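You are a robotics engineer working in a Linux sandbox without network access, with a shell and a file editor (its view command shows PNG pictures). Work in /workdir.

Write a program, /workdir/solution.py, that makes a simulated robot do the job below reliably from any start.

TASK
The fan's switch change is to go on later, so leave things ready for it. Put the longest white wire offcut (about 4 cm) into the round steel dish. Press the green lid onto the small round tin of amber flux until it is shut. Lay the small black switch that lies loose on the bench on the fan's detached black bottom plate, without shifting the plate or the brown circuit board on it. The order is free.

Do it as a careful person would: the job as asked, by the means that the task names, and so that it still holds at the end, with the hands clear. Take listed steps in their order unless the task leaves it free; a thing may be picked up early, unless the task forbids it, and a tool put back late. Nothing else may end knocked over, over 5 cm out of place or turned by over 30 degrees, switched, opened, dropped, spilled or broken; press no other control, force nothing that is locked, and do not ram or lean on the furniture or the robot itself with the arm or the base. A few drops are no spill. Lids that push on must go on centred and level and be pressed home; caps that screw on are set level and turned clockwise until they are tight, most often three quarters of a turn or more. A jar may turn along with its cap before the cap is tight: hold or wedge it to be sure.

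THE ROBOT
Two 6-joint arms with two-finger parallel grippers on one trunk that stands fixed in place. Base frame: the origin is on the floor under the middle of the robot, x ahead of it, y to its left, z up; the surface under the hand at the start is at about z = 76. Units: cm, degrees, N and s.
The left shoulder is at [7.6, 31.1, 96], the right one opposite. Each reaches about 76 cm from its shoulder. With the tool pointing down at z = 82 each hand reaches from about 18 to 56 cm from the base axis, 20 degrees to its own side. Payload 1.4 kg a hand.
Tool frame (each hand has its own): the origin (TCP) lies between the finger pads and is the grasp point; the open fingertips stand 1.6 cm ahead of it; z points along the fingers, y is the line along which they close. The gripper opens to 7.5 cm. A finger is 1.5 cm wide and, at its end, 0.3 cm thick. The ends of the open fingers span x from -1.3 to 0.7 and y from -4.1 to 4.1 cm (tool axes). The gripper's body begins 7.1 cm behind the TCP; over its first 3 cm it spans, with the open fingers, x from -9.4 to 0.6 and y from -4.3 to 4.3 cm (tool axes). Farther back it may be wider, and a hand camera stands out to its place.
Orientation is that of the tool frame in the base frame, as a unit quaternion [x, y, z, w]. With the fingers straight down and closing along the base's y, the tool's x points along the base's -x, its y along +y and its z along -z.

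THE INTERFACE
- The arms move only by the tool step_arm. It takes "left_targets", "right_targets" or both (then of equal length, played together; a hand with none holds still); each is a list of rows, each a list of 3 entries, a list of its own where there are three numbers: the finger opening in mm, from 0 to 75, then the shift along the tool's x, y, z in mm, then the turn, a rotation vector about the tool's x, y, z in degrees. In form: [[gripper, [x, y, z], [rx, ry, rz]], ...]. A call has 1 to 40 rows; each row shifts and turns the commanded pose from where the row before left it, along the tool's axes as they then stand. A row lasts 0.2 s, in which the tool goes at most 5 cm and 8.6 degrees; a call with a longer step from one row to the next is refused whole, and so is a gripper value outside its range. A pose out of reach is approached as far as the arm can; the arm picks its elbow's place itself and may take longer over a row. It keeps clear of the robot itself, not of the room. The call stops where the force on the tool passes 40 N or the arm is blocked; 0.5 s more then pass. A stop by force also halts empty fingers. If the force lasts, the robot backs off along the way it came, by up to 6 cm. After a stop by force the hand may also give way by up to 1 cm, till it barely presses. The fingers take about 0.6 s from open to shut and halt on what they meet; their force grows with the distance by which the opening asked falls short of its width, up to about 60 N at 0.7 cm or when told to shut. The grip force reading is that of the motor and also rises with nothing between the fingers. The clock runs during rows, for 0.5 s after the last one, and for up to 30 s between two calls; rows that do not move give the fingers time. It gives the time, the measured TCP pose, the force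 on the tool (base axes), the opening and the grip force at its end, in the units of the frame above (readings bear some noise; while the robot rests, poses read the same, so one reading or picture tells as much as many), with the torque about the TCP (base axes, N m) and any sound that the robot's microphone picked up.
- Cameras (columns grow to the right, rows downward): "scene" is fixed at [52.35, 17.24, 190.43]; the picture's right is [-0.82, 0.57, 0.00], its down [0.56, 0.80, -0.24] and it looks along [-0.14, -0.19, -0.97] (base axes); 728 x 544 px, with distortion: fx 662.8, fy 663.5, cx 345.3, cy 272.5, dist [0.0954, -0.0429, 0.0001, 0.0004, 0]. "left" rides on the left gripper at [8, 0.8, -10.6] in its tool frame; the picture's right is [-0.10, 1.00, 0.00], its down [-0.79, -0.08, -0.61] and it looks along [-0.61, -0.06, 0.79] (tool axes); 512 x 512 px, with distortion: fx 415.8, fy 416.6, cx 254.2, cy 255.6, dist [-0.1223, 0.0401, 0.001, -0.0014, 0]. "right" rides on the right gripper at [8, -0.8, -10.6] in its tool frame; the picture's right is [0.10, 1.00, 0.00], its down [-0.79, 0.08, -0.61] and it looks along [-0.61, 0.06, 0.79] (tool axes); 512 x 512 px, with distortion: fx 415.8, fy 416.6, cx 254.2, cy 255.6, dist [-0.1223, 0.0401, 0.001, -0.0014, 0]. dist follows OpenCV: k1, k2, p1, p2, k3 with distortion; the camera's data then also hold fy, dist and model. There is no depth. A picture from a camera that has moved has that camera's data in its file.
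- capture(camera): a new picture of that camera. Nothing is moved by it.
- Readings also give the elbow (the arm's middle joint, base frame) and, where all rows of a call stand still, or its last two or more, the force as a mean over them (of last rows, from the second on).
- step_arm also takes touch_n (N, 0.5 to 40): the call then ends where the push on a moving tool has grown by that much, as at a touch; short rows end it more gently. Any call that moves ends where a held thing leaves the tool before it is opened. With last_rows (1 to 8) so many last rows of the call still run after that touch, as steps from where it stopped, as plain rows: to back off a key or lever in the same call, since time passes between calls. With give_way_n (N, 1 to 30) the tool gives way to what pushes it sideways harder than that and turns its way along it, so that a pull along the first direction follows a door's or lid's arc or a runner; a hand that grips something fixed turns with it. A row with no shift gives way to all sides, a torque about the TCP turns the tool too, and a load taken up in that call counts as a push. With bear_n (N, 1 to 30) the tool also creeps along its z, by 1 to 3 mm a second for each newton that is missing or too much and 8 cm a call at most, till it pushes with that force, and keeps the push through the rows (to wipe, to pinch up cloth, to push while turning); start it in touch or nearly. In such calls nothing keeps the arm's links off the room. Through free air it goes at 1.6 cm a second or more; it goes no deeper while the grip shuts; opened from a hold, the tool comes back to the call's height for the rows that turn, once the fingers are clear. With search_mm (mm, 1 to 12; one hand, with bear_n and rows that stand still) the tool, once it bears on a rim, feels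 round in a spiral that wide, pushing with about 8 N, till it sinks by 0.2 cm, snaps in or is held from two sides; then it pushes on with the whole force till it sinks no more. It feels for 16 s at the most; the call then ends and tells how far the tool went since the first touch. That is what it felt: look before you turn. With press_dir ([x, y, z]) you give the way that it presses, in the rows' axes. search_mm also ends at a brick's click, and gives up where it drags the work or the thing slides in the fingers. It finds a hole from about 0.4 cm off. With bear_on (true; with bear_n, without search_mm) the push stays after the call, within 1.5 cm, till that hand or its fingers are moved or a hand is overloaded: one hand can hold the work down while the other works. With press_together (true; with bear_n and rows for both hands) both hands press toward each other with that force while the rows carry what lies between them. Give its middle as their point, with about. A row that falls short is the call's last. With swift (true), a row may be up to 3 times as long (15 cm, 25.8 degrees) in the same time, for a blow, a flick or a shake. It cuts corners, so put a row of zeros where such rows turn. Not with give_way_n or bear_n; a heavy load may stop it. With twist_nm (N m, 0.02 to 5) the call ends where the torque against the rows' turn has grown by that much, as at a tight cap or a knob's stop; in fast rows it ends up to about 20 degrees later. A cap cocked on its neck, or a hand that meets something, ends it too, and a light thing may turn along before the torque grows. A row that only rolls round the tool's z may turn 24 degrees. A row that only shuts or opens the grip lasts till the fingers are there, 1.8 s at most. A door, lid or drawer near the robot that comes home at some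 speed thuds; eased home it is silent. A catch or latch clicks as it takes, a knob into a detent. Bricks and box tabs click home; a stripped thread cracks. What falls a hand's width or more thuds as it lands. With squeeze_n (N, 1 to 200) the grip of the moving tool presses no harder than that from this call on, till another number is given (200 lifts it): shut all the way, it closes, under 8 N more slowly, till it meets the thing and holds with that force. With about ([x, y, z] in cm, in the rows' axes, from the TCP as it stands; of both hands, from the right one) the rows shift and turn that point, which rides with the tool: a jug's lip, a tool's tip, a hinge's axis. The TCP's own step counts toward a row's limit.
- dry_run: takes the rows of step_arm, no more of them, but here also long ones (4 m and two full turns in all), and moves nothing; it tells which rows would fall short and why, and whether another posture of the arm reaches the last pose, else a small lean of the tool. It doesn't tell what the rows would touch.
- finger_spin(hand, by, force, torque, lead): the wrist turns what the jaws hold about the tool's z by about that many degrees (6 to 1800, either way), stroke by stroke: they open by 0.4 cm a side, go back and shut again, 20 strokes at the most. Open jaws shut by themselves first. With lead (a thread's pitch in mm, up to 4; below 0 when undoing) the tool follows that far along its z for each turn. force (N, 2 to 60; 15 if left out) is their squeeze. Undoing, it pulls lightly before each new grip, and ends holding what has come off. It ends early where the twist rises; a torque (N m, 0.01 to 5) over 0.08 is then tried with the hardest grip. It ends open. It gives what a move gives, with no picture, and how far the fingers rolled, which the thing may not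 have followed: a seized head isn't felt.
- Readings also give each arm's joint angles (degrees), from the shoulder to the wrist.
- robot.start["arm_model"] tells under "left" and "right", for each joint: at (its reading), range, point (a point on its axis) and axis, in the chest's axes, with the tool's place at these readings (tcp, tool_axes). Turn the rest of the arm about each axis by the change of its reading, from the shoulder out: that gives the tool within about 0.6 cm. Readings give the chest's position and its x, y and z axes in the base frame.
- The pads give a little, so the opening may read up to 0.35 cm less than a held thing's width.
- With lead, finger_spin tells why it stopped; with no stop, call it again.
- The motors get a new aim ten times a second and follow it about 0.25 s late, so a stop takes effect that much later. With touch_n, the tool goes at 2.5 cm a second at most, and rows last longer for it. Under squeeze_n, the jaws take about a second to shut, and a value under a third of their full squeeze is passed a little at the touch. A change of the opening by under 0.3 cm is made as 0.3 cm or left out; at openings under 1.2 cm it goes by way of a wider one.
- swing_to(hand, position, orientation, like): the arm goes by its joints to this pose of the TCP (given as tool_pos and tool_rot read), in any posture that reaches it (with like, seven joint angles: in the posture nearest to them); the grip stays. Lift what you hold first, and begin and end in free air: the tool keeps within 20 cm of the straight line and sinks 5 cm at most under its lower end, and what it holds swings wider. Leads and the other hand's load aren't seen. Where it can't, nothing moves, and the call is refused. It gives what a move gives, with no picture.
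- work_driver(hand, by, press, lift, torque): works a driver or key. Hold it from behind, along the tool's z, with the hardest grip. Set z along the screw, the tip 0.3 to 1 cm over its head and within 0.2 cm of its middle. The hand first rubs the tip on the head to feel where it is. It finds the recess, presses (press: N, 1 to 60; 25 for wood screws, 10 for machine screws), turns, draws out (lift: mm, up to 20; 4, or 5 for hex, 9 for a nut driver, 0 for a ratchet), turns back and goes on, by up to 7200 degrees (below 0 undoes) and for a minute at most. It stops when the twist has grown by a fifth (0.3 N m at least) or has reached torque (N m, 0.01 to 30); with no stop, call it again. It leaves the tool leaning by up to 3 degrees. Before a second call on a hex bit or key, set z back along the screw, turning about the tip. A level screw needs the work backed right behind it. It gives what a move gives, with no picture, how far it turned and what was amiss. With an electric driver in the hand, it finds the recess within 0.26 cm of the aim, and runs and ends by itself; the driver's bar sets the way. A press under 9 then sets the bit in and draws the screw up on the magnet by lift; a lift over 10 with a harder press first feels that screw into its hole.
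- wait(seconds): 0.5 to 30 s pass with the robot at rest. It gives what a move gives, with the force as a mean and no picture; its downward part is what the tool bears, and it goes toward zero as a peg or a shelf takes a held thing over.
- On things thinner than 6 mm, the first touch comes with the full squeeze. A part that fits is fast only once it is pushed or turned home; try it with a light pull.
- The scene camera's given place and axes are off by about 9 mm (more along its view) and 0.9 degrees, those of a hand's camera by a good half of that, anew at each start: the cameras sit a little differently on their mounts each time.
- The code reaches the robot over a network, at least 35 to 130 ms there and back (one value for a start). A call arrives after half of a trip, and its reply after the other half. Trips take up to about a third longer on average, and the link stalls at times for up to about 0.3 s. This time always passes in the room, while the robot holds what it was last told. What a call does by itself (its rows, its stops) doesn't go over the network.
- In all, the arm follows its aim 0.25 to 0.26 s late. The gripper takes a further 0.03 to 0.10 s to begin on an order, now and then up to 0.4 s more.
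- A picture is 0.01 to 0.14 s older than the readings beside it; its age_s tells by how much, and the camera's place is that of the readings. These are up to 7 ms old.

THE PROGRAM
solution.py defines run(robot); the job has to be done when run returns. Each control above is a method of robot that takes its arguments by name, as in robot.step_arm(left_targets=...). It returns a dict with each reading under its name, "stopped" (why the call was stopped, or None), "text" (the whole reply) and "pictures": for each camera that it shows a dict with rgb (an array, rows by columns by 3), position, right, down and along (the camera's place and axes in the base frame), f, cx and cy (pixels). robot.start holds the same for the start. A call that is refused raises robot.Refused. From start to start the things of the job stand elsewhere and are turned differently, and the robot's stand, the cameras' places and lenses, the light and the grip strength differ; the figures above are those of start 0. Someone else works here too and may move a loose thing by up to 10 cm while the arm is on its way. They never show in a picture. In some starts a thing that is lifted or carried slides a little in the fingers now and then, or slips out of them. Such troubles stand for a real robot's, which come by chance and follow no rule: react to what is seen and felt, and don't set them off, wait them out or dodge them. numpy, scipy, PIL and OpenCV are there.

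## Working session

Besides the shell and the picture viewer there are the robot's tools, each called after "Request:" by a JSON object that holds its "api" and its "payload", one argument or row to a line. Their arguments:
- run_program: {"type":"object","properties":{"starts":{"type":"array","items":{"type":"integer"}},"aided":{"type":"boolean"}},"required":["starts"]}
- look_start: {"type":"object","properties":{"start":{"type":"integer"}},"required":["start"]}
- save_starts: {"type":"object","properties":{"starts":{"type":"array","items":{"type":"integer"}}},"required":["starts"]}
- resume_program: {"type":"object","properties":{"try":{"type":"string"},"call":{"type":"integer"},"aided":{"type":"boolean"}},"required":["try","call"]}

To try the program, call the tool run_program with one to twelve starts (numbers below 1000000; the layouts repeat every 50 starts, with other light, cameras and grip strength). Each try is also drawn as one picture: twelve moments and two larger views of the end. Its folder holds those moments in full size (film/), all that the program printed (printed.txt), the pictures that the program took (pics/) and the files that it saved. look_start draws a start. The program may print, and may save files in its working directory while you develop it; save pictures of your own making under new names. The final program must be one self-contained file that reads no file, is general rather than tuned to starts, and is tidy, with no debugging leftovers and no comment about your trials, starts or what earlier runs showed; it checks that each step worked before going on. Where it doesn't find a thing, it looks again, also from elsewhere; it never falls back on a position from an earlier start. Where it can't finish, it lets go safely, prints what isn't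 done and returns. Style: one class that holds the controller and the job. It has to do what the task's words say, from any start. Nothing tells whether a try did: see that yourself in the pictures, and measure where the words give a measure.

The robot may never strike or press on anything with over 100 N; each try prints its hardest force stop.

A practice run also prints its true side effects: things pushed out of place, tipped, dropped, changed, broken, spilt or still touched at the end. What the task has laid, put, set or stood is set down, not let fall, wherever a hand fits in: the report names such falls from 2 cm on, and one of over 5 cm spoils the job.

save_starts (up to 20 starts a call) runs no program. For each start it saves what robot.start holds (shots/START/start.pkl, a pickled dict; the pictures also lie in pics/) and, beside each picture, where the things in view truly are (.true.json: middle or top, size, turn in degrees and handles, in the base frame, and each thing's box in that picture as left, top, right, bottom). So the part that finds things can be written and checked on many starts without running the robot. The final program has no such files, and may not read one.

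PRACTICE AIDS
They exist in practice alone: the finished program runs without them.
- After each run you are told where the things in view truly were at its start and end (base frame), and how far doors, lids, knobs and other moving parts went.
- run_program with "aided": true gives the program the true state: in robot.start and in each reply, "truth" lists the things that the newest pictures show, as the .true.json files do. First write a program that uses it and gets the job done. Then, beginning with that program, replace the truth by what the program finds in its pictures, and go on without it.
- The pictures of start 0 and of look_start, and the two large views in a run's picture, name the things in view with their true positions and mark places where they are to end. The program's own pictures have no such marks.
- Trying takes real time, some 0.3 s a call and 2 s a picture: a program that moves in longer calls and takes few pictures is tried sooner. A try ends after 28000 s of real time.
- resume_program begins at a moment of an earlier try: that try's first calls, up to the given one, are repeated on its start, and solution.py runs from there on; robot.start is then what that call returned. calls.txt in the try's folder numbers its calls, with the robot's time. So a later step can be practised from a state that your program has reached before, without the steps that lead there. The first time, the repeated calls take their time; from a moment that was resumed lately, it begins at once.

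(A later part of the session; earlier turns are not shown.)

Request:
{"api": "run_program", "payload": {
  "starts": [3029,3030,3031,3033,3034,3035,3036,3037,3038,3039,3040,3041],
  "aided": true
}}

```text
start 3029: the program ran to its end; ended at 210 s after 179 calls; force stops 0; side effects: none; picture: runs/043_start3029/film.png
truly, at the start (base frame, cm): white wire offcut middle [44.0, 20.4, 76.2], turned -110.0 degrees; screw dish middle [55.0, 27.0, 78.1], turned -90.0 degrees; flux tin lid middle [26.5, -2.4, 76.4], turned 91.0 degrees; flux tin middle [37.8, 20.4, 76.9], turned 82.0 degrees; new power switch middle [41.0, -14.0, 76.7], turned 122.0 degrees; fan bottom plate middle [60.4, -6.4, 78.7], turned -68.0 degrees; new power switch button middle [40.1, -12.7, 76.4], slid to -0.0 (shut 0.0, open 0.3); torch charging plug middle [28.8, -30.1, 79.7], turned -90.0 degrees; torch slider middle [23.1, -30.5, 79.2], slid to 0.0 (shut 0.0, open 0.7); yellow torch middle [24.9, -30.5, 77.5], turned -90.0 degrees; worn power switch button middle [58.1, -17.8, 80.7], slid to -0.0 (shut 0.0, open 0.3); worn power switch middle [58.9, -16.4, 80.5], turned -118.0 degrees; soldering iron switch middle [24.9, -38.5, 80.0], turned to -12.0 degrees (shut -12.0, open 12.0); red battery connector middle [61.1, -7.2, 80.7], turned -68.0 degrees; black battery wire middle [61.1, -3.9, 79.6]; power strip switch middle [34.0, -38.5, 80.0], turned to 12.0 degrees (shut -12.0, open 12.0)
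truly, at the end (base frame, cm): white wire offcut middle [54.1, 26.6, 77.6], turned -1.0 degrees; screw dish middle [55.0, 27.0, 78.1], turned -90.0 degrees; flux tin lid middle [37.8, 20.4, 77.6], turned 137.0 degrees; flux tin middle [37.8, 20.4, 76.9], turned 82.0 degrees; new power switch middle [55.7, -3.2, 80.7], turned 32.0 degrees; fan bottom plate middle [60.4, -6.4, 78.7], turned -68.0 degrees; soldering iron plug middle [25.3, -45.8, 81.0], turned -90.0 degrees; power strip plug middle [34.3, -45.8, 81.0], turned -90.0 degrees; soldering iron switch middle [24.9, -38.5, 80.0], turned to -12.0 degrees (shut -12.0, open 12.0); power strip switch middle [34.0, -38.5, 80.0], turned to 12.0 degrees (shut -12.0, open 12.0); torch charging plug middle [28.8, -30.1, 79.7], turned -90.0 degrees; torch slider middle [23.1, -30.5, 79.2], slid to 0.0 (shut 0.0, open 0.7); yellow torch middle [24.9, -30.5, 77.5], turned -90.0 degrees; power strip cord middle [44.5, -38.5, 79.0]; red meter lead middle [50.3, 45.4, 76.3]; soldering iron cord middle [36.4, -49.6, 66.2]
truly, parts that move: new power switch button slides from 0 (shut) to 3 (open) mm: -0 at the start, -0 to -0 on the way, -0 at the end; torch slider slides from 0 (shut) to 7 (open) mm: 0 at the start, 0 to 0 on the way, 0 at the end; worn power switch button slides from 0 (shut) to 3 (open) mm: -0 at the start, -0 to -0 on the way, -0 at the end; soldering iron switch turns from -12 (shut) to 12 (open) degrees: -12 at the start, -12 to -12 on the way, -12 at the end; power strip switch turns from -12 (shut) to 12 (open) degrees: 12 at the start, 12 to 12 on the way, 12 at the end; night lamp slider slides from 0 (shut) to 5 (open) mm: 0 at the start, 0 to 0 on the way, 0 at the end
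Done.
[] t 209.9 calls 180 real 211

start 3030: the program ran to its end; ended at 180 s after 166 calls; force stops 0; side effects: none; picture: runs/043_start3030/film.png
truly, at the start (base frame, cm): white wire offcut middle [45.3, 8.3, 76.2], turned 139.0 degrees; screw dish middle [55.0, 22.0, 78.1], turned -90.0 degrees; flux tin lid middle [26.6, -15.0, 76.4], turned -104.0 degrees; flux tin middle [35.6, 19.3, 76.9], turned 32.0 degrees; new power switch middle [32.8, -1.7, 76.7], turned 83.0 degrees; fan bottom plate middle [60.4, -11.4, 78.7], turned -68.0 degrees; new power switch button middle [33.0, -0.1, 76.4], slid to -0.0 (shut 0.0, open 0.3); torch charging plug middle [28.8, -35.1, 79.7], turned -90.0 degrees; torch slider middle [23.1, -35.5, 79.2], slid to 0.0 (shut 0.0, open 0.7); yellow torch middle [24.9, -35.5, 77.5], turned -90.0 degrees; teal cross screwdriver middle [64.3, 16.2, 77.4], turned 38.0 degrees; soldering iron switch middle [24.9, -43.5, 80.0], turned to -12.0 degrees (shut -12.0, open 12.0); red meter lead middle [50.3, 40.4, 76.3]; power strip switch middle [34.0, -43.5, 80.0], turned to 12.0 degrees (shut -12.0, open 12.0); worn power switch button middle [58.1, -22.8, 80.7], slid to -0.0 (shut 0.0, open 0.3); solder wire middle [64.8, 12.5, 76.7]
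truly, at the end (base frame, cm): white wire offcut middle [54.1, 21.8, 77.6], turned 170.0 degrees; screw dish middle [55.0, 22.0, 78.1], turned -90.0 degrees; flux tin lid middle [35.6, 19.3, 77.6], turned -55.0 degrees; flux tin middle [35.6, 19.3, 76.9], turned 32.0 degrees; new power switch middle [54.8, -8.5, 80.7], turned 25.0 degrees; fan bottom plate middle [60.4, -11.4, 78.7], turned -68.0 degrees; soldering iron plug middle [25.3, -50.8, 81.0], turned -90.0 degrees; soldering iron switch middle [24.9, -43.5, 80.0], turned to -12.0 degrees (shut -12.0, open 12.0); power strip plug middle [34.3, -50.8, 81.0], turned -90.0 degrees; power strip switch middle [34.0, -43.5, 80.0], turned to 12.0 degrees (shut -12.0, open 12.0); torch charging plug middle [28.8, -35.1, 79.7], turned -90.0 degrees; torch slider middle [23.1, -35.5, 79.2], slid to 0.0 (shut 0.0, open 0.7); yellow torch middle [24.9, -35.5, 77.5], turned -90.0 degrees; power strip cord middle [44.5, -43.5, 79.0]; red meter lead middle [50.3, 40.4, 76.3]; charger lead middle [51.5, -36.1, 77.8]
truly, parts that move: new power switch button slides from 0 (shut) to 3 (open) mm: -0 at the start, -0 to -0 on the way, -0 at the end; torch slider slides from 0 (shut) to 7 (open) mm: 0 at the start, 0 to 0 on the way, 0 at the end; soldering iron switch turns from -12 (shut) to 12 (open) degrees: -12 at the start, -12 to -12 on the way, -12 at the end; power strip switch turns from -12 (shut) to 12 (open) degrees: 12 at the start, 12 to 12 on the way, 12 at the end; worn power switch button slides from 0 (shut) to 3 (open) mm: -0 at the start, -0 to -0 on the way, -0 at the end; voltmeter dial turns from 0 (shut) to 90 (open) degrees: 0 at the start, 0 to 0 on the way, 0 at the end; night lamp slider slides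 from 0 (shut) to 5 (open) mm: 0 at the start, 0 to 0 on the way, 0 at the end
Done.
[] t 180.3 calls 167 real 184

start 3031: the program ran to its end; ended at 211 s after 183 calls; force stops 0; side effects: none; picture: runs/043_start3031/film.png
truly, at the start (base frame, cm): white wire offcut middle [42.3, 10.5, 76.2], turned 93.0 degrees; screw dish middle [60.0, 27.0, 78.1], turned -90.0 degrees; flux tin lid middle [42.7, 3.6, 76.4], turned -166.0 degrees; flux tin middle [39.4, 26.5, 76.9], turned -175.0 degrees; new power switch middle [34.1, -8.3, 76.7], turned 33.0 degrees; fan bottom plate middle [65.4, -6.4, 78.7], turned -68.0 degrees; new power switch button middle [35.4, -7.4, 76.4], slid to -0.0 (shut 0.0, open 0.3); torch slider middle [28.1, -30.5, 79.2], slid to 0.0 (shut 0.0, open 0.7); torch charging plug middle [33.8, -30.1, 79.7], turned -90.0 degrees; yellow torch middle [29.9, -30.5, 77.5], turned -90.0 degrees; soldering iron switch middle [29.9, -38.5, 80.0], turned to -12.0 degrees (shut -12.0, open 12.0); power strip switch middle [39.1, -38.5, 80.0], turned to 12.0 degrees (shut -12.0, open 12.0); worn power switch button middle [63.1, -17.8, 80.7], slid to -0.0 (shut 0.0, open 0.3); soldering iron plug middle [30.3, -45.8, 81.0], turned -90.0 degrees; worn power switch middle [63.9, -16.4, 80.5], turned -118.0 degrees; power strip cord middle [49.5, -38.5, 79.0]
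truly, at the end (base frame, cm): white wire offcut middle [58.7, 26.8, 77.6], turned 178.0 degrees; screw dish middle [60.0, 27.0, 78.1], turned -90.0 degrees; flux tin lid middle [39.4, 26.5, 77.6], turned -135.0 degrees; new power switch middle [60.3, -3.5, 80.7], turned 30.0 degrees; fan bottom plate middle [65.4, -6.4, 78.7], turned -68.0 degrees; soldering iron plug middle [30.3, -45.8, 81.0], turned -90.0 degrees; soldering iron switch middle [29.9, -38.5, 80.0], turned to -12.0 degrees (shut -12.0, open 12.0); power strip plug middle [39.3, -45.8, 81.0], turned -90.0 degrees; power strip switch middle [39.1, -38.5, 80.0], turned to 12.0 degrees (shut -12.0, open 12.0); torch slider middle [28.1, -30.5, 79.2], slid to 0.0 (shut 0.0, open 0.7); torch charging plug middle [33.8, -30.1, 79.7], turned -90.0 degrees; yellow torch middle [29.9, -30.5, 77.5], turned -90.0 degrees; power strip cord middle [49.5, -38.5, 79.0]; soldering iron cord middle [41.4, -49.6, 66.2]; red meter lead middle [55.3, 45.4, 76.3]; charger lead middle [56.5, -31.1, 77.8]
truly, parts that move: new power switch button slides from 0 (shut) to 3 (open) mm: -0 at the start, -0 to -0 on the way, -0 at the end; torch slider slides from 0 (shut) to 7 (open) mm: 0 at the start, 0 to 0 on the way, 0 at the end; soldering iron switch turns from -12 (shut) to 12 (open) degrees: -12 at the start, -12 to -12 on the way, -12 at the end; power strip switch turns from -12 (shut) to 12 (open) degrees: 12 at the start, 12 to 12 on the way, 12 at the end; worn power switch button slides from 0 (shut) to 3 (open) mm: -0 at the start, -0 to -0 on the way, -0 at the end; night lamp slider slides from 0 (shut) to 5 (open) mm: 0 at the start, 0 to 0 on the way, 0 at the end
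Done.
["10:the wire isn't where it was"] t 210.7 calls 184 real 211

start 3033: the program ran to its end; ended at 266 s after 235 calls; force stops 0; side effects: none; picture: runs/043_start3033/film.png
truly, at the start (base frame, cm): white wire offcut middle [43.5, -2.9, 76.2], turned 49.0 degrees; screw dish middle [55.0, 22.0, 78.1], turned -90.0 degrees; flux tin lid middle [40.5, -19.7, 76.4], turned -88.0 degrees; flux tin middle [39.5, 19.8, 76.9], turned -143.0 degrees; new power switch middle [27.6, -15.6, 76.7], turned 10.0 degrees; fan bottom plate middle [60.4, -11.4, 78.7], turned -68.0 degrees; new power switch button middle [29.2, -15.3, 76.4], slid to -0.0 (shut 0.0, open 0.3); yellow torch middle [24.9, -35.5, 77.5], turned -90.0 degrees; soldering iron switch middle [24.9, -43.5, 80.0], turned to -12.0 degrees (shut -12.0, open 12.0); power strip switch middle [34.0, -43.5, 80.0], turned to 12.0 degrees (shut -12.0, open 12.0); worn power switch button middle [58.1, -22.8, 80.7], slid to -0.0 (shut 0.0, open 0.3); worn power switch middle [58.9, -21.4, 80.5], turned -118.0 degrees; fan speed slider middle [60.5, -21.9, 81.2], slid to 0.0 (shut 0.0, open 0.5); red battery connector middle [61.1, -12.2, 80.7], turned -68.0 degrees; charger lead middle [51.5, -36.1, 77.8]; power strip cord middle [44.5, -43.5, 79.0]
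truly, at the end (base frame, cm): white wire offcut middle [53.6, 22.2, 77.6], turned 169.0 degrees; screw dish middle [55.0, 22.0, 78.1], turned -90.0 degrees; flux tin lid middle [39.5, 19.8, 77.6], turned -26.0 degrees; new power switch middle [55.4, -8.2, 80.7], turned 18.0 degrees; fan bottom plate middle [60.4, -11.4, 78.7], turned -68.0 degrees; soldering iron plug middle [25.3, -50.8, 81.0], turned -90.0 degrees; soldering iron switch middle [24.9, -43.5, 80.0], turned to -12.0 degrees (shut -12.0, open 12.0); power strip plug middle [34.3, -50.8, 81.0], turned -90.0 degrees; power strip switch middle [34.0, -43.5, 80.0], turned to 12.0 degrees (shut -12.0, open 12.0); torch charging plug middle [28.8, -35.1, 79.7], turned -90.0 degrees; torch slider middle [23.1, -35.5, 79.2], slid to 0.0 (shut 0.0, open 0.7); yellow torch middle [24.9, -35.5, 77.5], turned -90.0 degrees; power strip cord middle [44.5, -43.5, 79.0]; soldering iron cord middle [36.4, -54.6, 66.2]; charger lead middle [51.5, -36.1, 77.8]; red meter lead middle [50.3, 40.4, 76.3]
truly, parts that move: new power switch button slides from 0 (shut) to 3 (open) mm: -0 at the start, -0 to -0 on the way, -0 at the end; soldering iron switch turns from -12 (shut) to 12 (open) degrees: -12 at the start, -12 to -12 on the way, -12 at the end; power strip switch turns from -12 (shut) to 12 (open) degrees: 12 at the start, 12 to 12 on the way, 12 at the end; worn power switch button slides from 0 (shut) to 3 (open) mm: -0 at the start, -0 to -0 on the way, -0 at the end; fan speed slider slides from 0 (shut) to 5 (open) mm: 0 at the start, 0 to 0 on the way, 0 at the end; torch slider slides from 0 (shut) to 7 (open) mm: 0 at the start, 0 to 0 on the way, 0 at the end; night lamp slider slides from 0 (shut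) to 5 (open) mm: 0 at the start, 0 to 0 on the way, 0 at the end
Done.
["10:the wire isn't where it was", '61:the left hand has no safe way to the lid', 'relay', '184:the left arm fell short'] t 265.8 calls 236 real 263

start 3034: the program ran to its end; ended at 198 s after 183 calls; force stops 0; side effects: none; picture: runs/043_start3034/film.png
truly, at the start (base frame, cm): white wire offcut middle [47.5, 15.0, 76.2], turned -93.0 degrees; screw dish middle [60.0, 17.0, 78.1], turned -90.0 degrees; flux tin lid middle [38.3, -18.4, 76.4], turned -82.0 degrees; flux tin middle [43.6, -1.5, 76.9], turned -113.0 degrees; new power switch middle [47.7, -15.4, 76.7], turned 45.0 degrees; fan bottom plate middle [65.4, -16.4, 78.7], turned -68.0 degrees; new power switch button middle [48.8, -14.2, 76.4], slid to -0.0 (shut 0.0, open 0.3); torch charging plug middle [33.8, -40.1, 79.7], turned -90.0 degrees; torch slider middle [28.1, -40.5, 79.2], slid to 0.0 (shut 0.0, open 0.7); yellow torch middle [29.9, -40.5, 77.5], turned -90.0 degrees; red meter lead middle [55.3, 35.4, 76.3]; red battery connector middle [66.1, -17.2, 80.7], turned -68.0 degrees; worn power switch button middle [63.1, -27.8, 80.7], slid to -0.0 (shut 0.0, open 0.3); worn power switch middle [63.9, -26.4, 80.5], turned -118.0 degrees; black battery wire middle [66.1, -13.9, 79.6]; soldering iron switch middle [29.9, -48.5, 80.0], turned to -12.0 degrees (shut -12.0, open 12.0)
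truly, at the end (base frame, cm): white wire offcut middle [59.1, 17.4, 77.6], turned -17.0 degrees; screw dish middle [60.0, 17.0, 78.1], turned -90.0 degrees; flux tin lid middle [43.7, -1.4, 77.6], turned -56.0 degrees; flux tin middle [43.7, -1.4, 76.9], turned -111.0 degrees; new power switch middle [59.9, -13.3, 80.7], turned 18.0 degrees; fan bottom plate middle [65.4, -16.4, 78.7], turned -68.0 degrees; soldering iron switch middle [29.9, -48.5, 80.0], turned to -12.0 degrees (shut -12.0, open 12.0); soldering iron plug middle [30.3, -55.8, 81.0], turned -90.0 degrees; torch slider middle [28.1, -40.5, 79.2], slid to 0.0 (shut 0.0, open 0.7); torch charging plug middle [33.8, -40.1, 79.7], turned -90.0 degrees; yellow torch middle [29.9, -40.5, 77.5], turned -90.0 degrees; power strip switch middle [39.0, -48.5, 80.0], turned to 12.0 degrees (shut -12.0, open 12.0); power strip plug middle [39.3, -55.8, 81.0], turned -90.0 degrees; power strip cord middle [49.5, -48.5, 79.0]; charger lead middle [56.5, -41.1, 77.8]; soldering iron cord middle [41.4, -59.6, 66.2]
truly, parts that move: new power switch button slides from 0 (shut) to 3 (open) mm: -0 at the start, -0 to -0 on the way, -0 at the end; torch slider slides from 0 (shut) to 7 (open) mm: 0 at the start, 0 to 0 on the way, 0 at the end; worn power switch button slides from 0 (shut) to 3 (open) mm: -0 at the start, -0 to -0 on the way, -0 at the end; soldering iron switch turns from -12 (shut) to 12 (open) degrees: -12 at the start, -12 to -12 on the way, -12 at the end; power strip switch turns from -12 (shut) to 12 (open) degrees: 12 at the start, 12 to 12 on the way, 12 at the end; fan speed slider slides from 0 (shut) to 5 (open) mm: 0 at the start, 0 to 0 on the way, 0 at the end; night lamp slider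 slides from 0 (shut) to 5 (open) mm: 0 at the start, 0 to 0 on the way, 0 at the end
Done.
[] t 198.0 calls 184 real 199

start 3035: the program ran to its end; ended at 193 s after 174 calls; force stops 0; side effects: none; picture: runs/043_start3035/film.png
truly, at the start (base frame, cm): white wire offcut middle [42.2, 4.0, 76.2], turned -158.0 degrees; screw dish middle [55.0, 27.0, 78.1], turned -90.0 degrees; flux tin lid middle [32.3, -15.7, 76.4], turned 79.0 degrees; flux tin middle [38.0, 12.7, 76.9], turned 48.0 degrees; new power switch middle [43.0, -4.8, 76.7], turned -14.0 degrees; fan bottom plate middle [60.4, -6.4, 78.7], turned -68.0 degrees; torch charging plug middle [28.8, -30.1, 79.7], turned -90.0 degrees; new power switch button middle [44.6, -5.1, 76.4], slid to -0.0 (shut 0.0, open 0.3); torch slider middle [23.1, -30.5, 79.2], slid to 0.0 (shut 0.0, open 0.7); yellow torch middle [24.9, -30.5, 77.5], turned -90.0 degrees; worn power switch button middle [58.1, -17.8, 80.7], slid to -0.0 (shut 0.0, open 0.3); power strip switch middle [34.1, -38.5, 80.0], turned to 12.0 degrees (shut -12.0, open 12.0); worn power switch middle [58.9, -16.4, 80.5], turned -118.0 degrees; soldering iron switch middle [24.9, -38.5, 80.0], turned to -12.0 degrees (shut -12.0, open 12.0); fan speed slider middle [60.5, -16.9, 81.2], slid to 0.0 (shut 0.0, open 0.5); red battery connector middle [61.1, -7.2, 80.7], turned -68.0 degrees
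truly, at the end (base frame, cm): white wire offcut middle [54.0, 27.1, 77.6], turned 177.0 degrees; screw dish middle [55.0, 27.0, 78.1], turned -90.0 degrees; flux tin lid middle [38.0, 12.7, 77.6], turned 110.0 degrees; flux tin middle [38.0, 12.7, 76.9], turned 48.0 degrees; new power switch middle [55.0, -3.8, 80.7], turned 26.0 degrees; fan bottom plate middle [60.4, -6.4, 78.7], turned -68.0 degrees; soldering iron plug middle [25.3, -45.8, 81.0], turned -90.0 degrees; power strip plug middle [34.3, -45.8, 81.0], turned -90.0 degrees; soldering iron switch middle [24.9, -38.5, 80.0], turned to -12.0 degrees (shut -12.0, open 12.0); power strip switch middle [34.1, -38.5, 80.0], turned to 12.0 degrees (shut -12.0, open 12.0); torch charging plug middle [28.8, -30.1, 79.7], turned -90.0 degrees; torch slider middle [23.1, -30.5, 79.2], slid to 0.0 (shut 0.0, open 0.7); yellow torch middle [24.9, -30.5, 77.5], turned -90.0 degrees; power strip cord middle [44.5, -38.5, 79.0]; red meter lead middle [50.3, 45.4, 76.3]; soldering iron cord middle [36.4, -49.6, 66.2]
truly, parts that move: new power switch button slides from 0 (shut) to 3 (open) mm: -0 at the start, -0 to -0 on the way, -0 at the end; torch slider slides from 0 (shut) to 7 (open) mm: 0 at the start, 0 to 0 on the way, 0 at the end; worn power switch button slides from 0 (shut) to 3 (open) mm: -0 at the start, -0 to -0 on the way, -0 at the end; power strip switch turns from -12 (shut) to 12 (open) degrees: 12 at the start, 12 to 12 on the way, 12 at the end; soldering iron switch turns from -12 (shut) to 12 (open) degrees: -12 at the start, -12 to -12 on the way, -12 at the end; fan speed slider slides from 0 (shut) to 5 (open) mm: 0 at the start, 0 to 0 on the way, 0 at the end; night lamp slider slides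 from 0 (shut) to 5 (open) mm: 0 at the start, 0 to 0 on the way, 0 at the end
Done.
[] t 192.4 calls 175 real 192

start 3036: the program ran to its end; ended at 201 s after 191 calls; force stops 0; side effects: none; picture: runs/043_start3036/film.png
truly, at the start (base frame, cm): white wire offcut middle [41.5, 18.2, 76.2], turned -14.0 degrees; screw dish middle [60.0, 22.0, 78.1], turned -90.0 degrees; flux tin lid middle [33.2, -11.2, 76.4], turned -87.0 degrees; flux tin middle [45.2, 3.8, 76.9], turned 6.0 degrees; new power switch middle [34.0, -17.2, 76.7], turned -31.0 degrees; fan bottom plate middle [65.4, -11.4, 78.7], turned -68.0 degrees; new power switch button middle [35.4, -18.0, 76.4], slid to -0.0 (shut 0.0, open 0.3); torch slider middle [28.1, -35.5, 79.2], slid to 0.0 (shut 0.0, open 0.7); torch charging plug middle [33.8, -35.1, 79.7], turned -90.0 degrees; yellow torch middle [29.9, -35.5, 77.5], turned -90.0 degrees; soldering iron switch middle [29.9, -43.5, 80.0], turned to -12.0 degrees (shut -12.0, open 12.0); teal cross screwdriver middle [69.3, 16.2, 77.4], turned 38.0 degrees; power strip switch middle [39.0, -43.5, 80.0], turned to 12.0 degrees (shut -12.0, open 12.0); red meter lead middle [55.3, 40.4, 76.3]
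truly, at the end (base frame, cm): white wire offcut middle [59.2, 22.3, 77.6], turned -7.0 degrees; screw dish middle [60.0, 22.0, 78.1], turned -90.0 degrees; flux tin lid middle [45.2, 3.8, 77.6], turned -66.0 degrees; new power switch middle [60.7, -8.4, 80.7], turned 23.0 degrees; fan bottom plate middle [65.4, -11.4, 78.7], turned -68.0 degrees; soldering iron plug middle [30.3, -50.8, 81.0], turned -90.0 degrees; soldering iron switch middle [29.9, -43.5, 80.0], turned to -12.0 degrees (shut -12.0, open 12.0); power strip plug middle [39.3, -50.8, 81.0], turned -90.0 degrees; torch slider middle [28.1, -35.5, 79.2], slid to 0.0 (shut 0.0, open 0.7); power strip switch middle [39.0, -43.5, 80.0], turned to 12.0 degrees (shut -12.0, open 12.0); torch charging plug middle [33.8, -35.1, 79.7], turned -90.0 degrees; yellow torch middle [29.9, -35.5, 77.5], turned -90.0 degrees; power strip cord middle [49.5, -43.5, 79.0]; soldering iron cord middle [41.4, -54.6, 66.2]; red meter lead middle [55.3, 40.4, 76.3]; charger lead middle [56.5, -36.1, 77.8]
truly, parts that move: new power switch button slides from 0 (shut) to 3 (open) mm: -0 at the start, -0 to -0 on the way, -0 at the end; torch slider slides from 0 (shut) to 7 (open) mm: 0 at the start, 0 to 0 on the way, 0 at the end; soldering iron switch turns from -12 (shut) to 12 (open) degrees: -12 at the start, -12 to -12 on the way, -12 at the end; power strip switch turns from -12 (shut) to 12 (open) degrees: 12 at the start, 12 to 12 on the way, 12 at the end; worn power switch button slides from 0 (shut) to 3 (open) mm: -0 at the start, -0 to -0 on the way, -0 at the end; night lamp slider slides from 0 (shut) to 5 (open) mm: 0 at the start, 0 to 0 on the way, 0 at the end
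Done.
["12:the wire isn't where it was"] t 200.9 calls 192 real 199

start 3037: the program ran to its end; ended at 192 s after 182 calls; force stops 0; side effects: none; picture: runs/043_start3037/film.png
truly, at the start (base frame, cm): white wire offcut middle [37.9, 11.4, 76.2], turned -177.0 degrees; screw dish middle [55.0, 27.0, 78.1], turned -90.0 degrees; flux tin lid middle [27.0, -7.0, 76.4], turned -44.0 degrees; flux tin middle [29.6, 8.8, 76.9], turned -50.0 degrees; new power switch middle [36.4, -22.9, 76.7], turned -173.0 degrees; fan bottom plate middle [60.4, -6.4, 78.7], turned -68.0 degrees; new power switch button middle [34.8, -23.1, 76.4], slid to -0.0 (shut 0.0, open 0.3); torch charging plug middle [28.8, -30.1, 79.7], turned -90.0 degrees; torch slider middle [23.1, -30.5, 79.2], slid to 0.0 (shut 0.0, open 0.7); yellow torch middle [24.9, -30.5, 77.5], turned -90.0 degrees; power strip switch middle [34.0, -38.5, 80.0], turned to 12.0 degrees (shut -12.0, open 12.0); soldering iron switch middle [24.9, -38.5, 80.0], turned to -12.0 degrees (shut -12.0, open 12.0); worn power switch button middle [58.1, -17.8, 80.7], slid to -0.0 (shut 0.0, open 0.3); worn power switch middle [58.9, -16.4, 80.5], turned -118.0 degrees; fan speed slider middle [60.5, -16.9, 81.2], slid to 0.0 (shut 0.0, open 0.5); charger lead middle [51.5, -31.1, 77.8]
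truly, at the end (base frame, cm): white wire offcut middle [54.4, 27.0, 77.6], turned 177.0 degrees; screw dish middle [55.0, 27.0, 78.1], turned -90.0 degrees; flux tin lid middle [29.5, 8.9, 77.6], turned -42.0 degrees; flux tin middle [29.5, 8.9, 76.9], turned -52.0 degrees; new power switch middle [56.0, -2.9, 80.7], turned -151.0 degrees; fan bottom plate middle [60.4, -6.4, 78.7], turned -68.0 degrees; soldering iron plug middle [25.3, -45.8, 81.0], turned -90.0 degrees; power strip plug middle [34.3, -45.8, 81.0], turned -90.0 degrees; soldering iron switch middle [24.9, -38.5, 80.0], turned to -12.0 degrees (shut -12.0, open 12.0); power strip switch middle [34.0, -38.5, 80.0], turned to 12.0 degrees (shut -12.0, open 12.0); torch charging plug middle [28.8, -30.1, 79.7], turned -90.0 degrees; torch slider middle [23.1, -30.5, 79.2], slid to 0.0 (shut 0.0, open 0.7); yellow torch middle [24.9, -30.5, 77.5], turned -90.0 degrees; power strip cord middle [44.5, -38.5, 79.0]; red meter lead middle [50.3, 45.4, 76.3]; soldering iron cord middle [36.4, -49.6, 66.2]
truly, parts that move: new power switch button slides from 0 (shut) to 3 (open) mm: -0 at the start, -0 to -0 on the way, -0 at the end; torch slider slides from 0 (shut) to 7 (open) mm: 0 at the start, 0 to 0 on the way, 0 at the end; power strip switch turns from -12 (shut) to 12 (open) degrees: 12 at the start, 12 to 12 on the way, 12 at the end; soldering iron switch turns from -12 (shut) to 12 (open) degrees: -12 at the start, -12 to -12 on the way, -12 at the end; worn power switch button slides from 0 (shut) to 3 (open) mm: -0 at the start, -0 to -0 on the way, -0 at the end; fan speed slider slides from 0 (shut) to 5 (open) mm: 0 at the start, 0 to 0 on the way, 0 at the end; night lamp slider slides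 from 0 (shut) to 5 (open) mm: 0 at the start, 0 to 0 on the way, 0 at the end
Done.
["101:the lid isn't where it was"] t 191.6 calls 183 real 196

start 3038: the program ran to its end; ended at 193 s after 170 calls; force stops 0; side effects: none; picture: runs/043_start3038/film.png
truly, at the start (base frame, cm): white wire offcut middle [35.8, 8.4, 76.2], turned 39.0 degrees; screw dish middle [55.0, 22.0, 78.1], turned -90.0 degrees; flux tin lid middle [26.5, -15.6, 76.4], turned 35.0 degrees; flux tin middle [35.0, 15.7, 76.9], turned 175.0 degrees; new power switch middle [38.9, -11.9, 76.7], turned -31.0 degrees; fan bottom plate middle [60.4, -11.4, 78.7], turned -68.0 degrees; new power switch button middle [40.3, -12.7, 76.4], slid to -0.0 (shut 0.0, open 0.3); yellow torch middle [24.9, -35.5, 77.5], turned -90.0 degrees; worn power switch button middle [58.1, -22.8, 80.7], slid to -0.0 (shut 0.0, open 0.3); worn power switch middle [58.9, -21.4, 80.5], turned -118.0 degrees; red battery connector middle [61.1, -12.2, 80.7], turned -68.0 degrees; fan speed slider middle [60.5, -21.9, 81.2], slid to 0.0 (shut 0.0, open 0.5); power strip switch middle [34.0, -43.5, 80.0], turned to 12.0 degrees (shut -12.0, open 12.0); red battery wire middle [62.3, -11.0, 81.5]; black battery wire middle [61.1, -8.9, 79.6]; fan control board middle [61.9, -17.9, 80.7], turned -118.0 degrees
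truly, at the end (base frame, cm): white wire offcut middle [53.6, 22.1, 77.6], turned -8.0 degrees; screw dish middle [55.0, 22.0, 78.1], turned -90.0 degrees; flux tin lid middle [35.0, 15.7, 77.6], turned 75.0 degrees; flux tin middle [35.0, 15.7, 76.9], turned 175.0 degrees; new power switch middle [54.8, -8.7, 80.7], turned 24.0 degrees; fan bottom plate middle [60.4, -11.4, 78.7], turned -68.0 degrees; soldering iron plug middle [25.3, -50.8, 81.0], turned -90.0 degrees; soldering iron switch middle [24.9, -43.5, 80.0], turned to -12.0 degrees (shut -12.0, open 12.0); power strip plug middle [34.3, -50.8, 81.0], turned -90.0 degrees; power strip switch middle [34.0, -43.5, 80.0], turned to 12.0 degrees (shut -12.0, open 12.0); torch charging plug middle [28.8, -35.1, 79.7], turned -90.0 degrees; torch slider middle [23.1, -35.5, 79.2], slid to 0.0 (shut 0.0, open 0.7); yellow torch middle [24.9, -35.5, 77.5], turned -90.0 degrees; power strip cord middle [44.5, -43.5, 79.0]; red meter lead middle [50.3, 40.4, 76.3]; charger lead middle [51.5, -36.1, 77.8]
truly, parts that move: new power switch button slides from 0 (shut) to 3 (open) mm: -0 at the start, -0 to -0 on the way, -0 at the end; worn power switch button slides from 0 (shut) to 3 (open) mm: -0 at the start, -0 to -0 on the way, -0 at the end; fan speed slider slides from 0 (shut) to 5 (open) mm: 0 at the start, 0 to 0 on the way, 0 at the end; power strip switch turns from -12 (shut) to 12 (open) degrees: 12 at the start, 12 to 12 on the way, 12 at the end; soldering iron switch turns from -12 (shut) to 12 (open) degrees: -12 at the start, -12 to -12 on the way, -12 at the end; torch slider slides from 0 (shut) to 7 (open) mm: 0 at the start, 0 to 0 on the way, 0 at the end; night lamp slider slides from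 0 (shut) to 5 (open) mm: 0 at the start, 0 to 0 on the way, 0 at the end
Done.
[] t 192.6 calls 171 real 192

start 3039: the program ran to its end; ended at 196 s after 180 calls; force stops 0; side effects: none; picture: runs/043_start3039/film.png
truly, at the start (base frame, cm): white wire offcut middle [37.3, 18.8, 76.2], turned -12.0 degrees; screw dish middle [55.0, 27.0, 78.1], turned -90.0 degrees; flux tin lid middle [35.2, 5.3, 76.4], turned -177.0 degrees; flux tin middle [26.9, 24.4, 76.9], turned 81.0 degrees; new power switch middle [44.2, 2.4, 76.7], turned 177.0 degrees; fan bottom plate middle [60.4, -6.4, 78.7], turned -68.0 degrees; new power switch button middle [42.6, 2.5, 76.4], slid to -0.0 (shut 0.0, open 0.3); torch charging plug middle [28.8, -30.1, 79.7], turned -90.0 degrees; torch slider middle [23.1, -30.5, 79.2], slid to 0.0 (shut 0.0, open 0.7); yellow torch middle [24.9, -30.5, 77.5], turned -90.0 degrees; red meter lead middle [50.3, 45.4, 76.3]; teal cross screwdriver middle [64.3, 21.2, 77.4], turned 38.0 degrees; red battery connector middle [61.1, -7.2, 80.7], turned -68.0 degrees; worn power switch middle [58.9, -16.4, 80.5], turned -118.0 degrees; black battery wire middle [61.1, -3.9, 79.6]; red battery wire middle [62.3, -6.0, 81.5]
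truly, at the end (base frame, cm): white wire offcut middle [54.4, 27.2, 77.6], turned -5.0 degrees; screw dish middle [55.0, 27.0, 78.1], turned -90.0 degrees; flux tin lid middle [26.9, 24.4, 77.6], turned -167.0 degrees; flux tin middle [26.9, 24.4, 76.9], turned 81.0 degrees; new power switch middle [56.6, -3.1, 80.7], turned -153.0 degrees; fan bottom plate middle [60.4, -6.4, 78.7], turned -68.0 degrees; soldering iron plug middle [25.3, -45.8, 81.0], turned -90.0 degrees; power strip plug middle [34.3, -45.8, 81.0], turned -90.0 degrees; soldering iron switch middle [24.9, -38.5, 80.0], turned to -12.0 degrees (shut -12.0, open 12.0); power strip switch middle [34.0, -38.5, 80.0], turned to 12.0 degrees (shut -12.0, open 12.0); torch charging plug middle [28.8, -30.1, 79.7], turned -90.0 degrees; torch slider middle [23.1, -30.5, 79.2], slid to 0.0 (shut 0.0, open 0.7); yellow torch middle [24.9, -30.5, 77.5], turned -90.0 degrees; power strip cord middle [44.5, -38.5, 79.0]; red meter lead middle [50.3, 45.4, 76.3]; soldering iron cord middle [36.4, -49.6, 66.2]
truly, parts that move: new power switch button slides from 0 (shut) to 3 (open) mm: -0 at the start, -0 to -0 on the way, -0 at the end; torch slider slides from 0 (shut) to 7 (open) mm: 0 at the start, 0 to 0 on the way, 0 at the end; voltmeter dial turns from 0 (shut) to 90 (open) degrees: 0 at the start, 0 to 0 on the way, 0 at the end; soldering iron switch turns from -12 (shut) to 12 (open) degrees: -12 at the start, -12 to -12 on the way, -12 at the end; power strip switch turns from -12 (shut) to 12 (open) degrees: 12 at the start, 12 to 12 on the way, 12 at the end; worn power switch button slides from 0 (shut) to 3 (open) mm: -0 at the start, -0 to -0 on the way, -0 at the end; fan speed slider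 slides from 0 (shut) to 5 (open) mm: 0 at the start, 0 to 0 on the way, 0 at the end; night lamp slider slides from 0 (shut) to 5 (open) mm: 0 at the start, 0 to 0 on the way, 0 at the end
Done.
["104:the lid isn't where it was"] t 195.7 calls 181 real 193

start 3040: the program ran to its end; ended at 214 s after 199 calls; force stops 0; side effects: none; picture: runs/043_start3040/film.png
truly, at the start (base frame, cm): white wire offcut middle [45.1, 13.3, 76.2], turned -105.0 degrees; screw dish middle [55.0, 27.0, 78.1], turned -90.0 degrees; flux tin lid middle [35.9, -15.0, 76.4], turned -57.0 degrees; flux tin middle [33.8, 26.6, 76.9], turned -6.0 degrees; new power switch middle [28.6, -6.0, 76.7], turned 37.0 degrees; fan bottom plate middle [60.4, -6.4, 78.7], turned -68.0 degrees; new power switch button middle [29.8, -5.0, 76.4], slid to -0.0 (shut 0.0, open 0.3); torch charging plug middle [28.8, -30.1, 79.7], turned -90.0 degrees; torch slider middle [23.1, -30.5, 79.2], slid to 0.0 (shut 0.0, open 0.7); yellow torch middle [24.9, -30.5, 77.5], turned -90.0 degrees; soldering iron switch middle [24.9, -38.5, 80.0], turned to -12.0 degrees (shut -12.0, open 12.0); power strip switch middle [34.0, -38.5, 80.0], turned to 12.0 degrees (shut -12.0, open 12.0); worn power switch button middle [58.1, -17.8, 80.7], slid to -0.0 (shut 0.0, open 0.3); worn power switch middle [58.9, -16.4, 80.5], turned -118.0 degrees; teal cross screwdriver middle [64.3, 21.2, 77.4], turned 38.0 degrees; fan speed slider middle [60.5, -16.9, 81.2], slid to 0.0 (shut 0.0, open 0.5)
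truly, at the end (base frame, cm): white wire offcut middle [53.7, 27.4, 77.6], turned -5.0 degrees; screw dish middle [55.0, 27.0, 78.1], turned -90.0 degrees; flux tin lid middle [33.9, 26.7, 77.6], turned -17.0 degrees; flux tin middle [33.9, 26.7, 76.9], turned -6.0 degrees; new power switch middle [55.5, -2.9, 80.7], turned 33.0 degrees; fan bottom plate middle [60.4, -6.4, 78.7], turned -68.0 degrees; soldering iron plug middle [25.3, -45.8, 81.0], turned -90.0 degrees; power strip plug middle [34.3, -45.8, 81.0], turned -90.0 degrees; soldering iron switch middle [24.9, -38.5, 80.0], turned to -12.0 degrees (shut -12.0, open 12.0); power strip switch middle [34.0, -38.5, 80.0], turned to 12.0 degrees (shut -12.0, open 12.0); torch charging plug middle [28.8, -30.1, 79.7], turned -90.0 degrees; torch slider middle [23.1, -30.5, 79.2], slid to 0.0 (shut 0.0, open 0.7); yellow torch middle [24.9, -30.5, 77.5], turned -90.0 degrees; power strip cord middle [44.5, -38.5, 79.0]; red meter lead middle [50.3, 45.4, 76.3]; soldering iron cord middle [36.4, -49.6, 66.2]
truly, parts that move: new power switch button slides from 0 (shut) to 3 (open) mm: -0 at the start, -0 to -0 on the way, -0 at the end; torch slider slides from 0 (shut) to 7 (open) mm: 0 at the start, 0 to 0 on the way, 0 at the end; soldering iron switch turns from -12 (shut) to 12 (open) degrees: -12 at the start, -12 to -12 on the way, -12 at the end; power strip switch turns from -12 (shut) to 12 (open) degrees: 12 at the start, 12 to 12 on the way, 12 at the end; worn power switch button slides from 0 (shut) to 3 (open) mm: -0 at the start, -0 to -0 on the way, -0 at the end; fan speed slider slides from 0 (shut) to 5 (open) mm: 0 at the start, 0 to 0 on the way, 0 at the end; night lamp slider slides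 from 0 (shut) to 5 (open) mm: 0 at the start, 0 to 0 on the way, 0 at the end
Done.
["12:the wire isn't where it was"] t 213.5 calls 200 real 209

start 3041: the program ran to its end; ended at 201 s after 185 calls; force stops 0; side effects: none; picture: runs/043_start3041/film.png
truly, at the start (base frame, cm): white wire offcut middle [40.6, 18.8, 76.2], turned -147.0 degrees; screw dish middle [55.0, 22.0, 78.1], turned -90.0 degrees; flux tin lid middle [28.6, -5.5, 76.4], turned -69.0 degrees; flux tin middle [31.2, 19.2, 76.9], turned -168.0 degrees; new power switch middle [26.8, -15.9, 76.7], turned 109.0 degrees; fan bottom plate middle [60.4, -11.4, 78.7], turned -68.0 degrees; new power switch button middle [26.3, -14.4, 76.4], slid to -0.0 (shut 0.0, open 0.3); torch charging plug middle [28.8, -35.1, 79.7], turned -90.0 degrees; torch slider middle [23.1, -35.5, 79.2], slid to 0.0 (shut 0.0, open 0.7); red meter lead middle [50.3, 40.4, 76.3]; yellow torch middle [24.9, -35.5, 77.5], turned -90.0 degrees; teal cross screwdriver middle [64.3, 16.2, 77.4], turned 38.0 degrees; red battery connector middle [61.1, -12.2, 80.7], turned -68.0 degrees; worn power switch button middle [58.1, -22.8, 80.7], slid to -0.0 (shut 0.0, open 0.3); worn power switch middle [58.9, -21.4, 80.5], turned -118.0 degrees; black battery wire middle [61.1, -8.8, 79.6]
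truly, at the end (base frame, cm): white wire offcut middle [54.3, 22.5, 77.6], turned 173.0 degrees; screw dish middle [55.0, 22.0, 78.1], turned -90.0 degrees; flux tin lid middle [31.2, 19.2, 77.6], turned -35.0 degrees; flux tin middle [31.2, 19.2, 76.9], turned -168.0 degrees; new power switch middle [55.2, -8.4, 80.7], turned 27.0 degrees; fan bottom plate middle [60.4, -11.4, 78.7], turned -68.0 degrees; soldering iron plug middle [25.3, -50.8, 81.0], turned -90.0 degrees; soldering iron switch middle [24.9, -43.5, 80.0], turned to -12.0 degrees (shut -12.0, open 12.0); power strip plug middle [34.3, -50.8, 81.0], turned -90.0 degrees; power strip switch middle [34.1, -43.5, 80.0], turned to 12.0 degrees (shut -12.0, open 12.0); torch charging plug middle [28.8, -35.1, 79.7], turned -90.0 degrees; torch slider middle [23.1, -35.5, 79.2], slid to 0.0 (shut 0.0, open 0.7); yellow torch middle [24.9, -35.5, 77.5], turned -90.0 degrees; power strip cord middle [44.5, -43.5, 79.0]; red meter lead middle [50.3, 40.4, 76.3]; charger lead middle [51.5, -36.1, 77.8]
truly, parts that move: new power switch button slides from 0 (shut) to 3 (open) mm: -0 at the start, -0 to -0 on the way, -0 at the end; torch slider slides from 0 (shut) to 7 (open) mm: 0 at the start, 0 to 0 on the way, 0 at the end; worn power switch button slides from 0 (shut) to 3 (open) mm: -0 at the start, -0 to -0 on the way, -0 at the end; voltmeter dial turns from 0 (shut) to 90 (open) degrees: 0 at the start, 0 to 0 on the way, 0 at the end; soldering iron switch turns from -12 (shut) to 12 (open) degrees: -12 at the start, -12 to -12 on the way, -12 at the end; power strip switch turns from -12 (shut) to 12 (open) degrees: 12 at the start, 12 to 12 on the way, 12 at the end; night lamp slider slides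 from 0 (shut) to 5 (open) mm: 0 at the start, 0 to 0 on the way, 0 at the end
Done.
["55:the switch isn't where it was"] t 200.9 calls 186 real 204
```

```bash
cd /workdir && cat build.sh && ./build.sh && wc solution.py && awk 'length>120' solution.py | wc -l && python3 -c "import ast;ast.parse(open('solution.py').read());print('ok')" && grep -n -i -E "truth|open\(|pickle|trace|debug|start [0-9]|trial" solution.py | head -20; grep -n "^class \|^def \|^import \|^from " solution.py
```

```text
#!/bin/bash
cd /workdir; cat src/{head,const,geo,vis1,vis2,vis3,arm,job}.py > solution.py
[ "$1" = dev ] && cat src/devtail.py >> solution.py
[ -n "$2" ] && cat $2 >> solution.py
python3 -c "import solution"
 1362  8137 67420 solution.py
0
ok
7:from contextlib import suppress
8:from itertools import product
9:from types import SimpleNamespace
11:import cv2
12:import numpy as np
13:from scipy.spatial.transform import Rotation
84:def unit(v):
89:def turn(rotvec):
93:def turn_between(start, end):
98:def tool_axes(yaw, pitch=0.0, lean=0.0):
104:def wrap(degrees):
108:def heading(v):
112:def along(degrees):
116:def polyline(corners, spacing):
129:def make_view(picture):
141:def project(view, points):
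153:def sample(image, pixels, outside=None):
161:def in_sight(view, pixels):
165:def edge_pixels(view, points, tangents):
172:def edge_strength(image, pixels, normals, gap=1.5):
176:def fit_outline(view, image, outline, guess, leeway, reaches, least, ridge=False):
217:def moved_view(view, shift, rotvec=(0.0, 0.0, 0.0)):
221:def log_grey(view, blur=0.8):
225:def fit_camera_mount(view, opening):
239:def hide(view, outline, border):
245:def hide_gripper(view, position, axes, opening):
253:def circle(x, radius, height=0.0, count=96):
261:def normal_of(x):
265:def greenness(rgb):
269:def lid_outline(view, x):
277:def fit_lid(view, guess, leeway=(1.0, 1.0, 1.0, 0.08, 0.08)):
285:def fit_rim(view, guess, leeway, reaches):
295:def plan_view(view, centre, half, cell, height):
303:def stencil(plan, reach):
308:def mean_over(plan, image, shape, least=0.4):
316:def disc_and_surround(plan, image, radius, ring):
324:def edge_field(plan, faint, blur=0.8, sharp=False):
337:def outline_score(plan, field, points, normals):
349:def peaks(plan, score, least, apart=3.0, count=5):
359:def sighting(position, yaw=0.0, score=0.0, foot=BENCH_Z, tilt=(0.0, 0.0)):
368:def find_lid(view, centre, half):
376:def find_tin(view, centre, half):
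387:def find_wire(view, centre, half):
417:def find_switch(view, centre, half):
431:def find_changes(view, earlier, centre, half):
440:def placed(points, x):
445:def shape_outline(view, parts, place, yaw):
457:def match_shape(view, parts, middle, half, yaws):
469:def match_wire(view, foot, half, yaws=HALF_TURN):
473:def match_switch(view, foot, half, yaws=FULL_TURN):
485:def find_dish(view, centre, half):
492:def find_plate(view, centre, half):
508:def match_housing(view, plate, half):
527:def spot_wire(view, near, half):
534:def spot_switch(view, near, half):
544:def spot_lid(view, near, half):
550:def spot_tin(view, near, half):
560:def spot_dish(view, near, half):
564:def spot_plate(view, near, half):
569:def kind(find, spot, area, radius, height, norm=2, care=1.0, hollow=0.0, opening=3.0, width=0.0, doubt=MOST_SINK):
588:def arm_pose(model, joints):
603:def arm_strain(model, tip, axes):
625:def hand_points(tip, axes, opening):
631:def combinations(*angles):
635:def yaw_of(axes):
639:def pitch_of(axes):
643:def slant(axes):
648:def gap(a, b):
653:class Setback(Exception):
657:class OutOfReach(Setback):
661:class Job:
1361:def run(robot):
```

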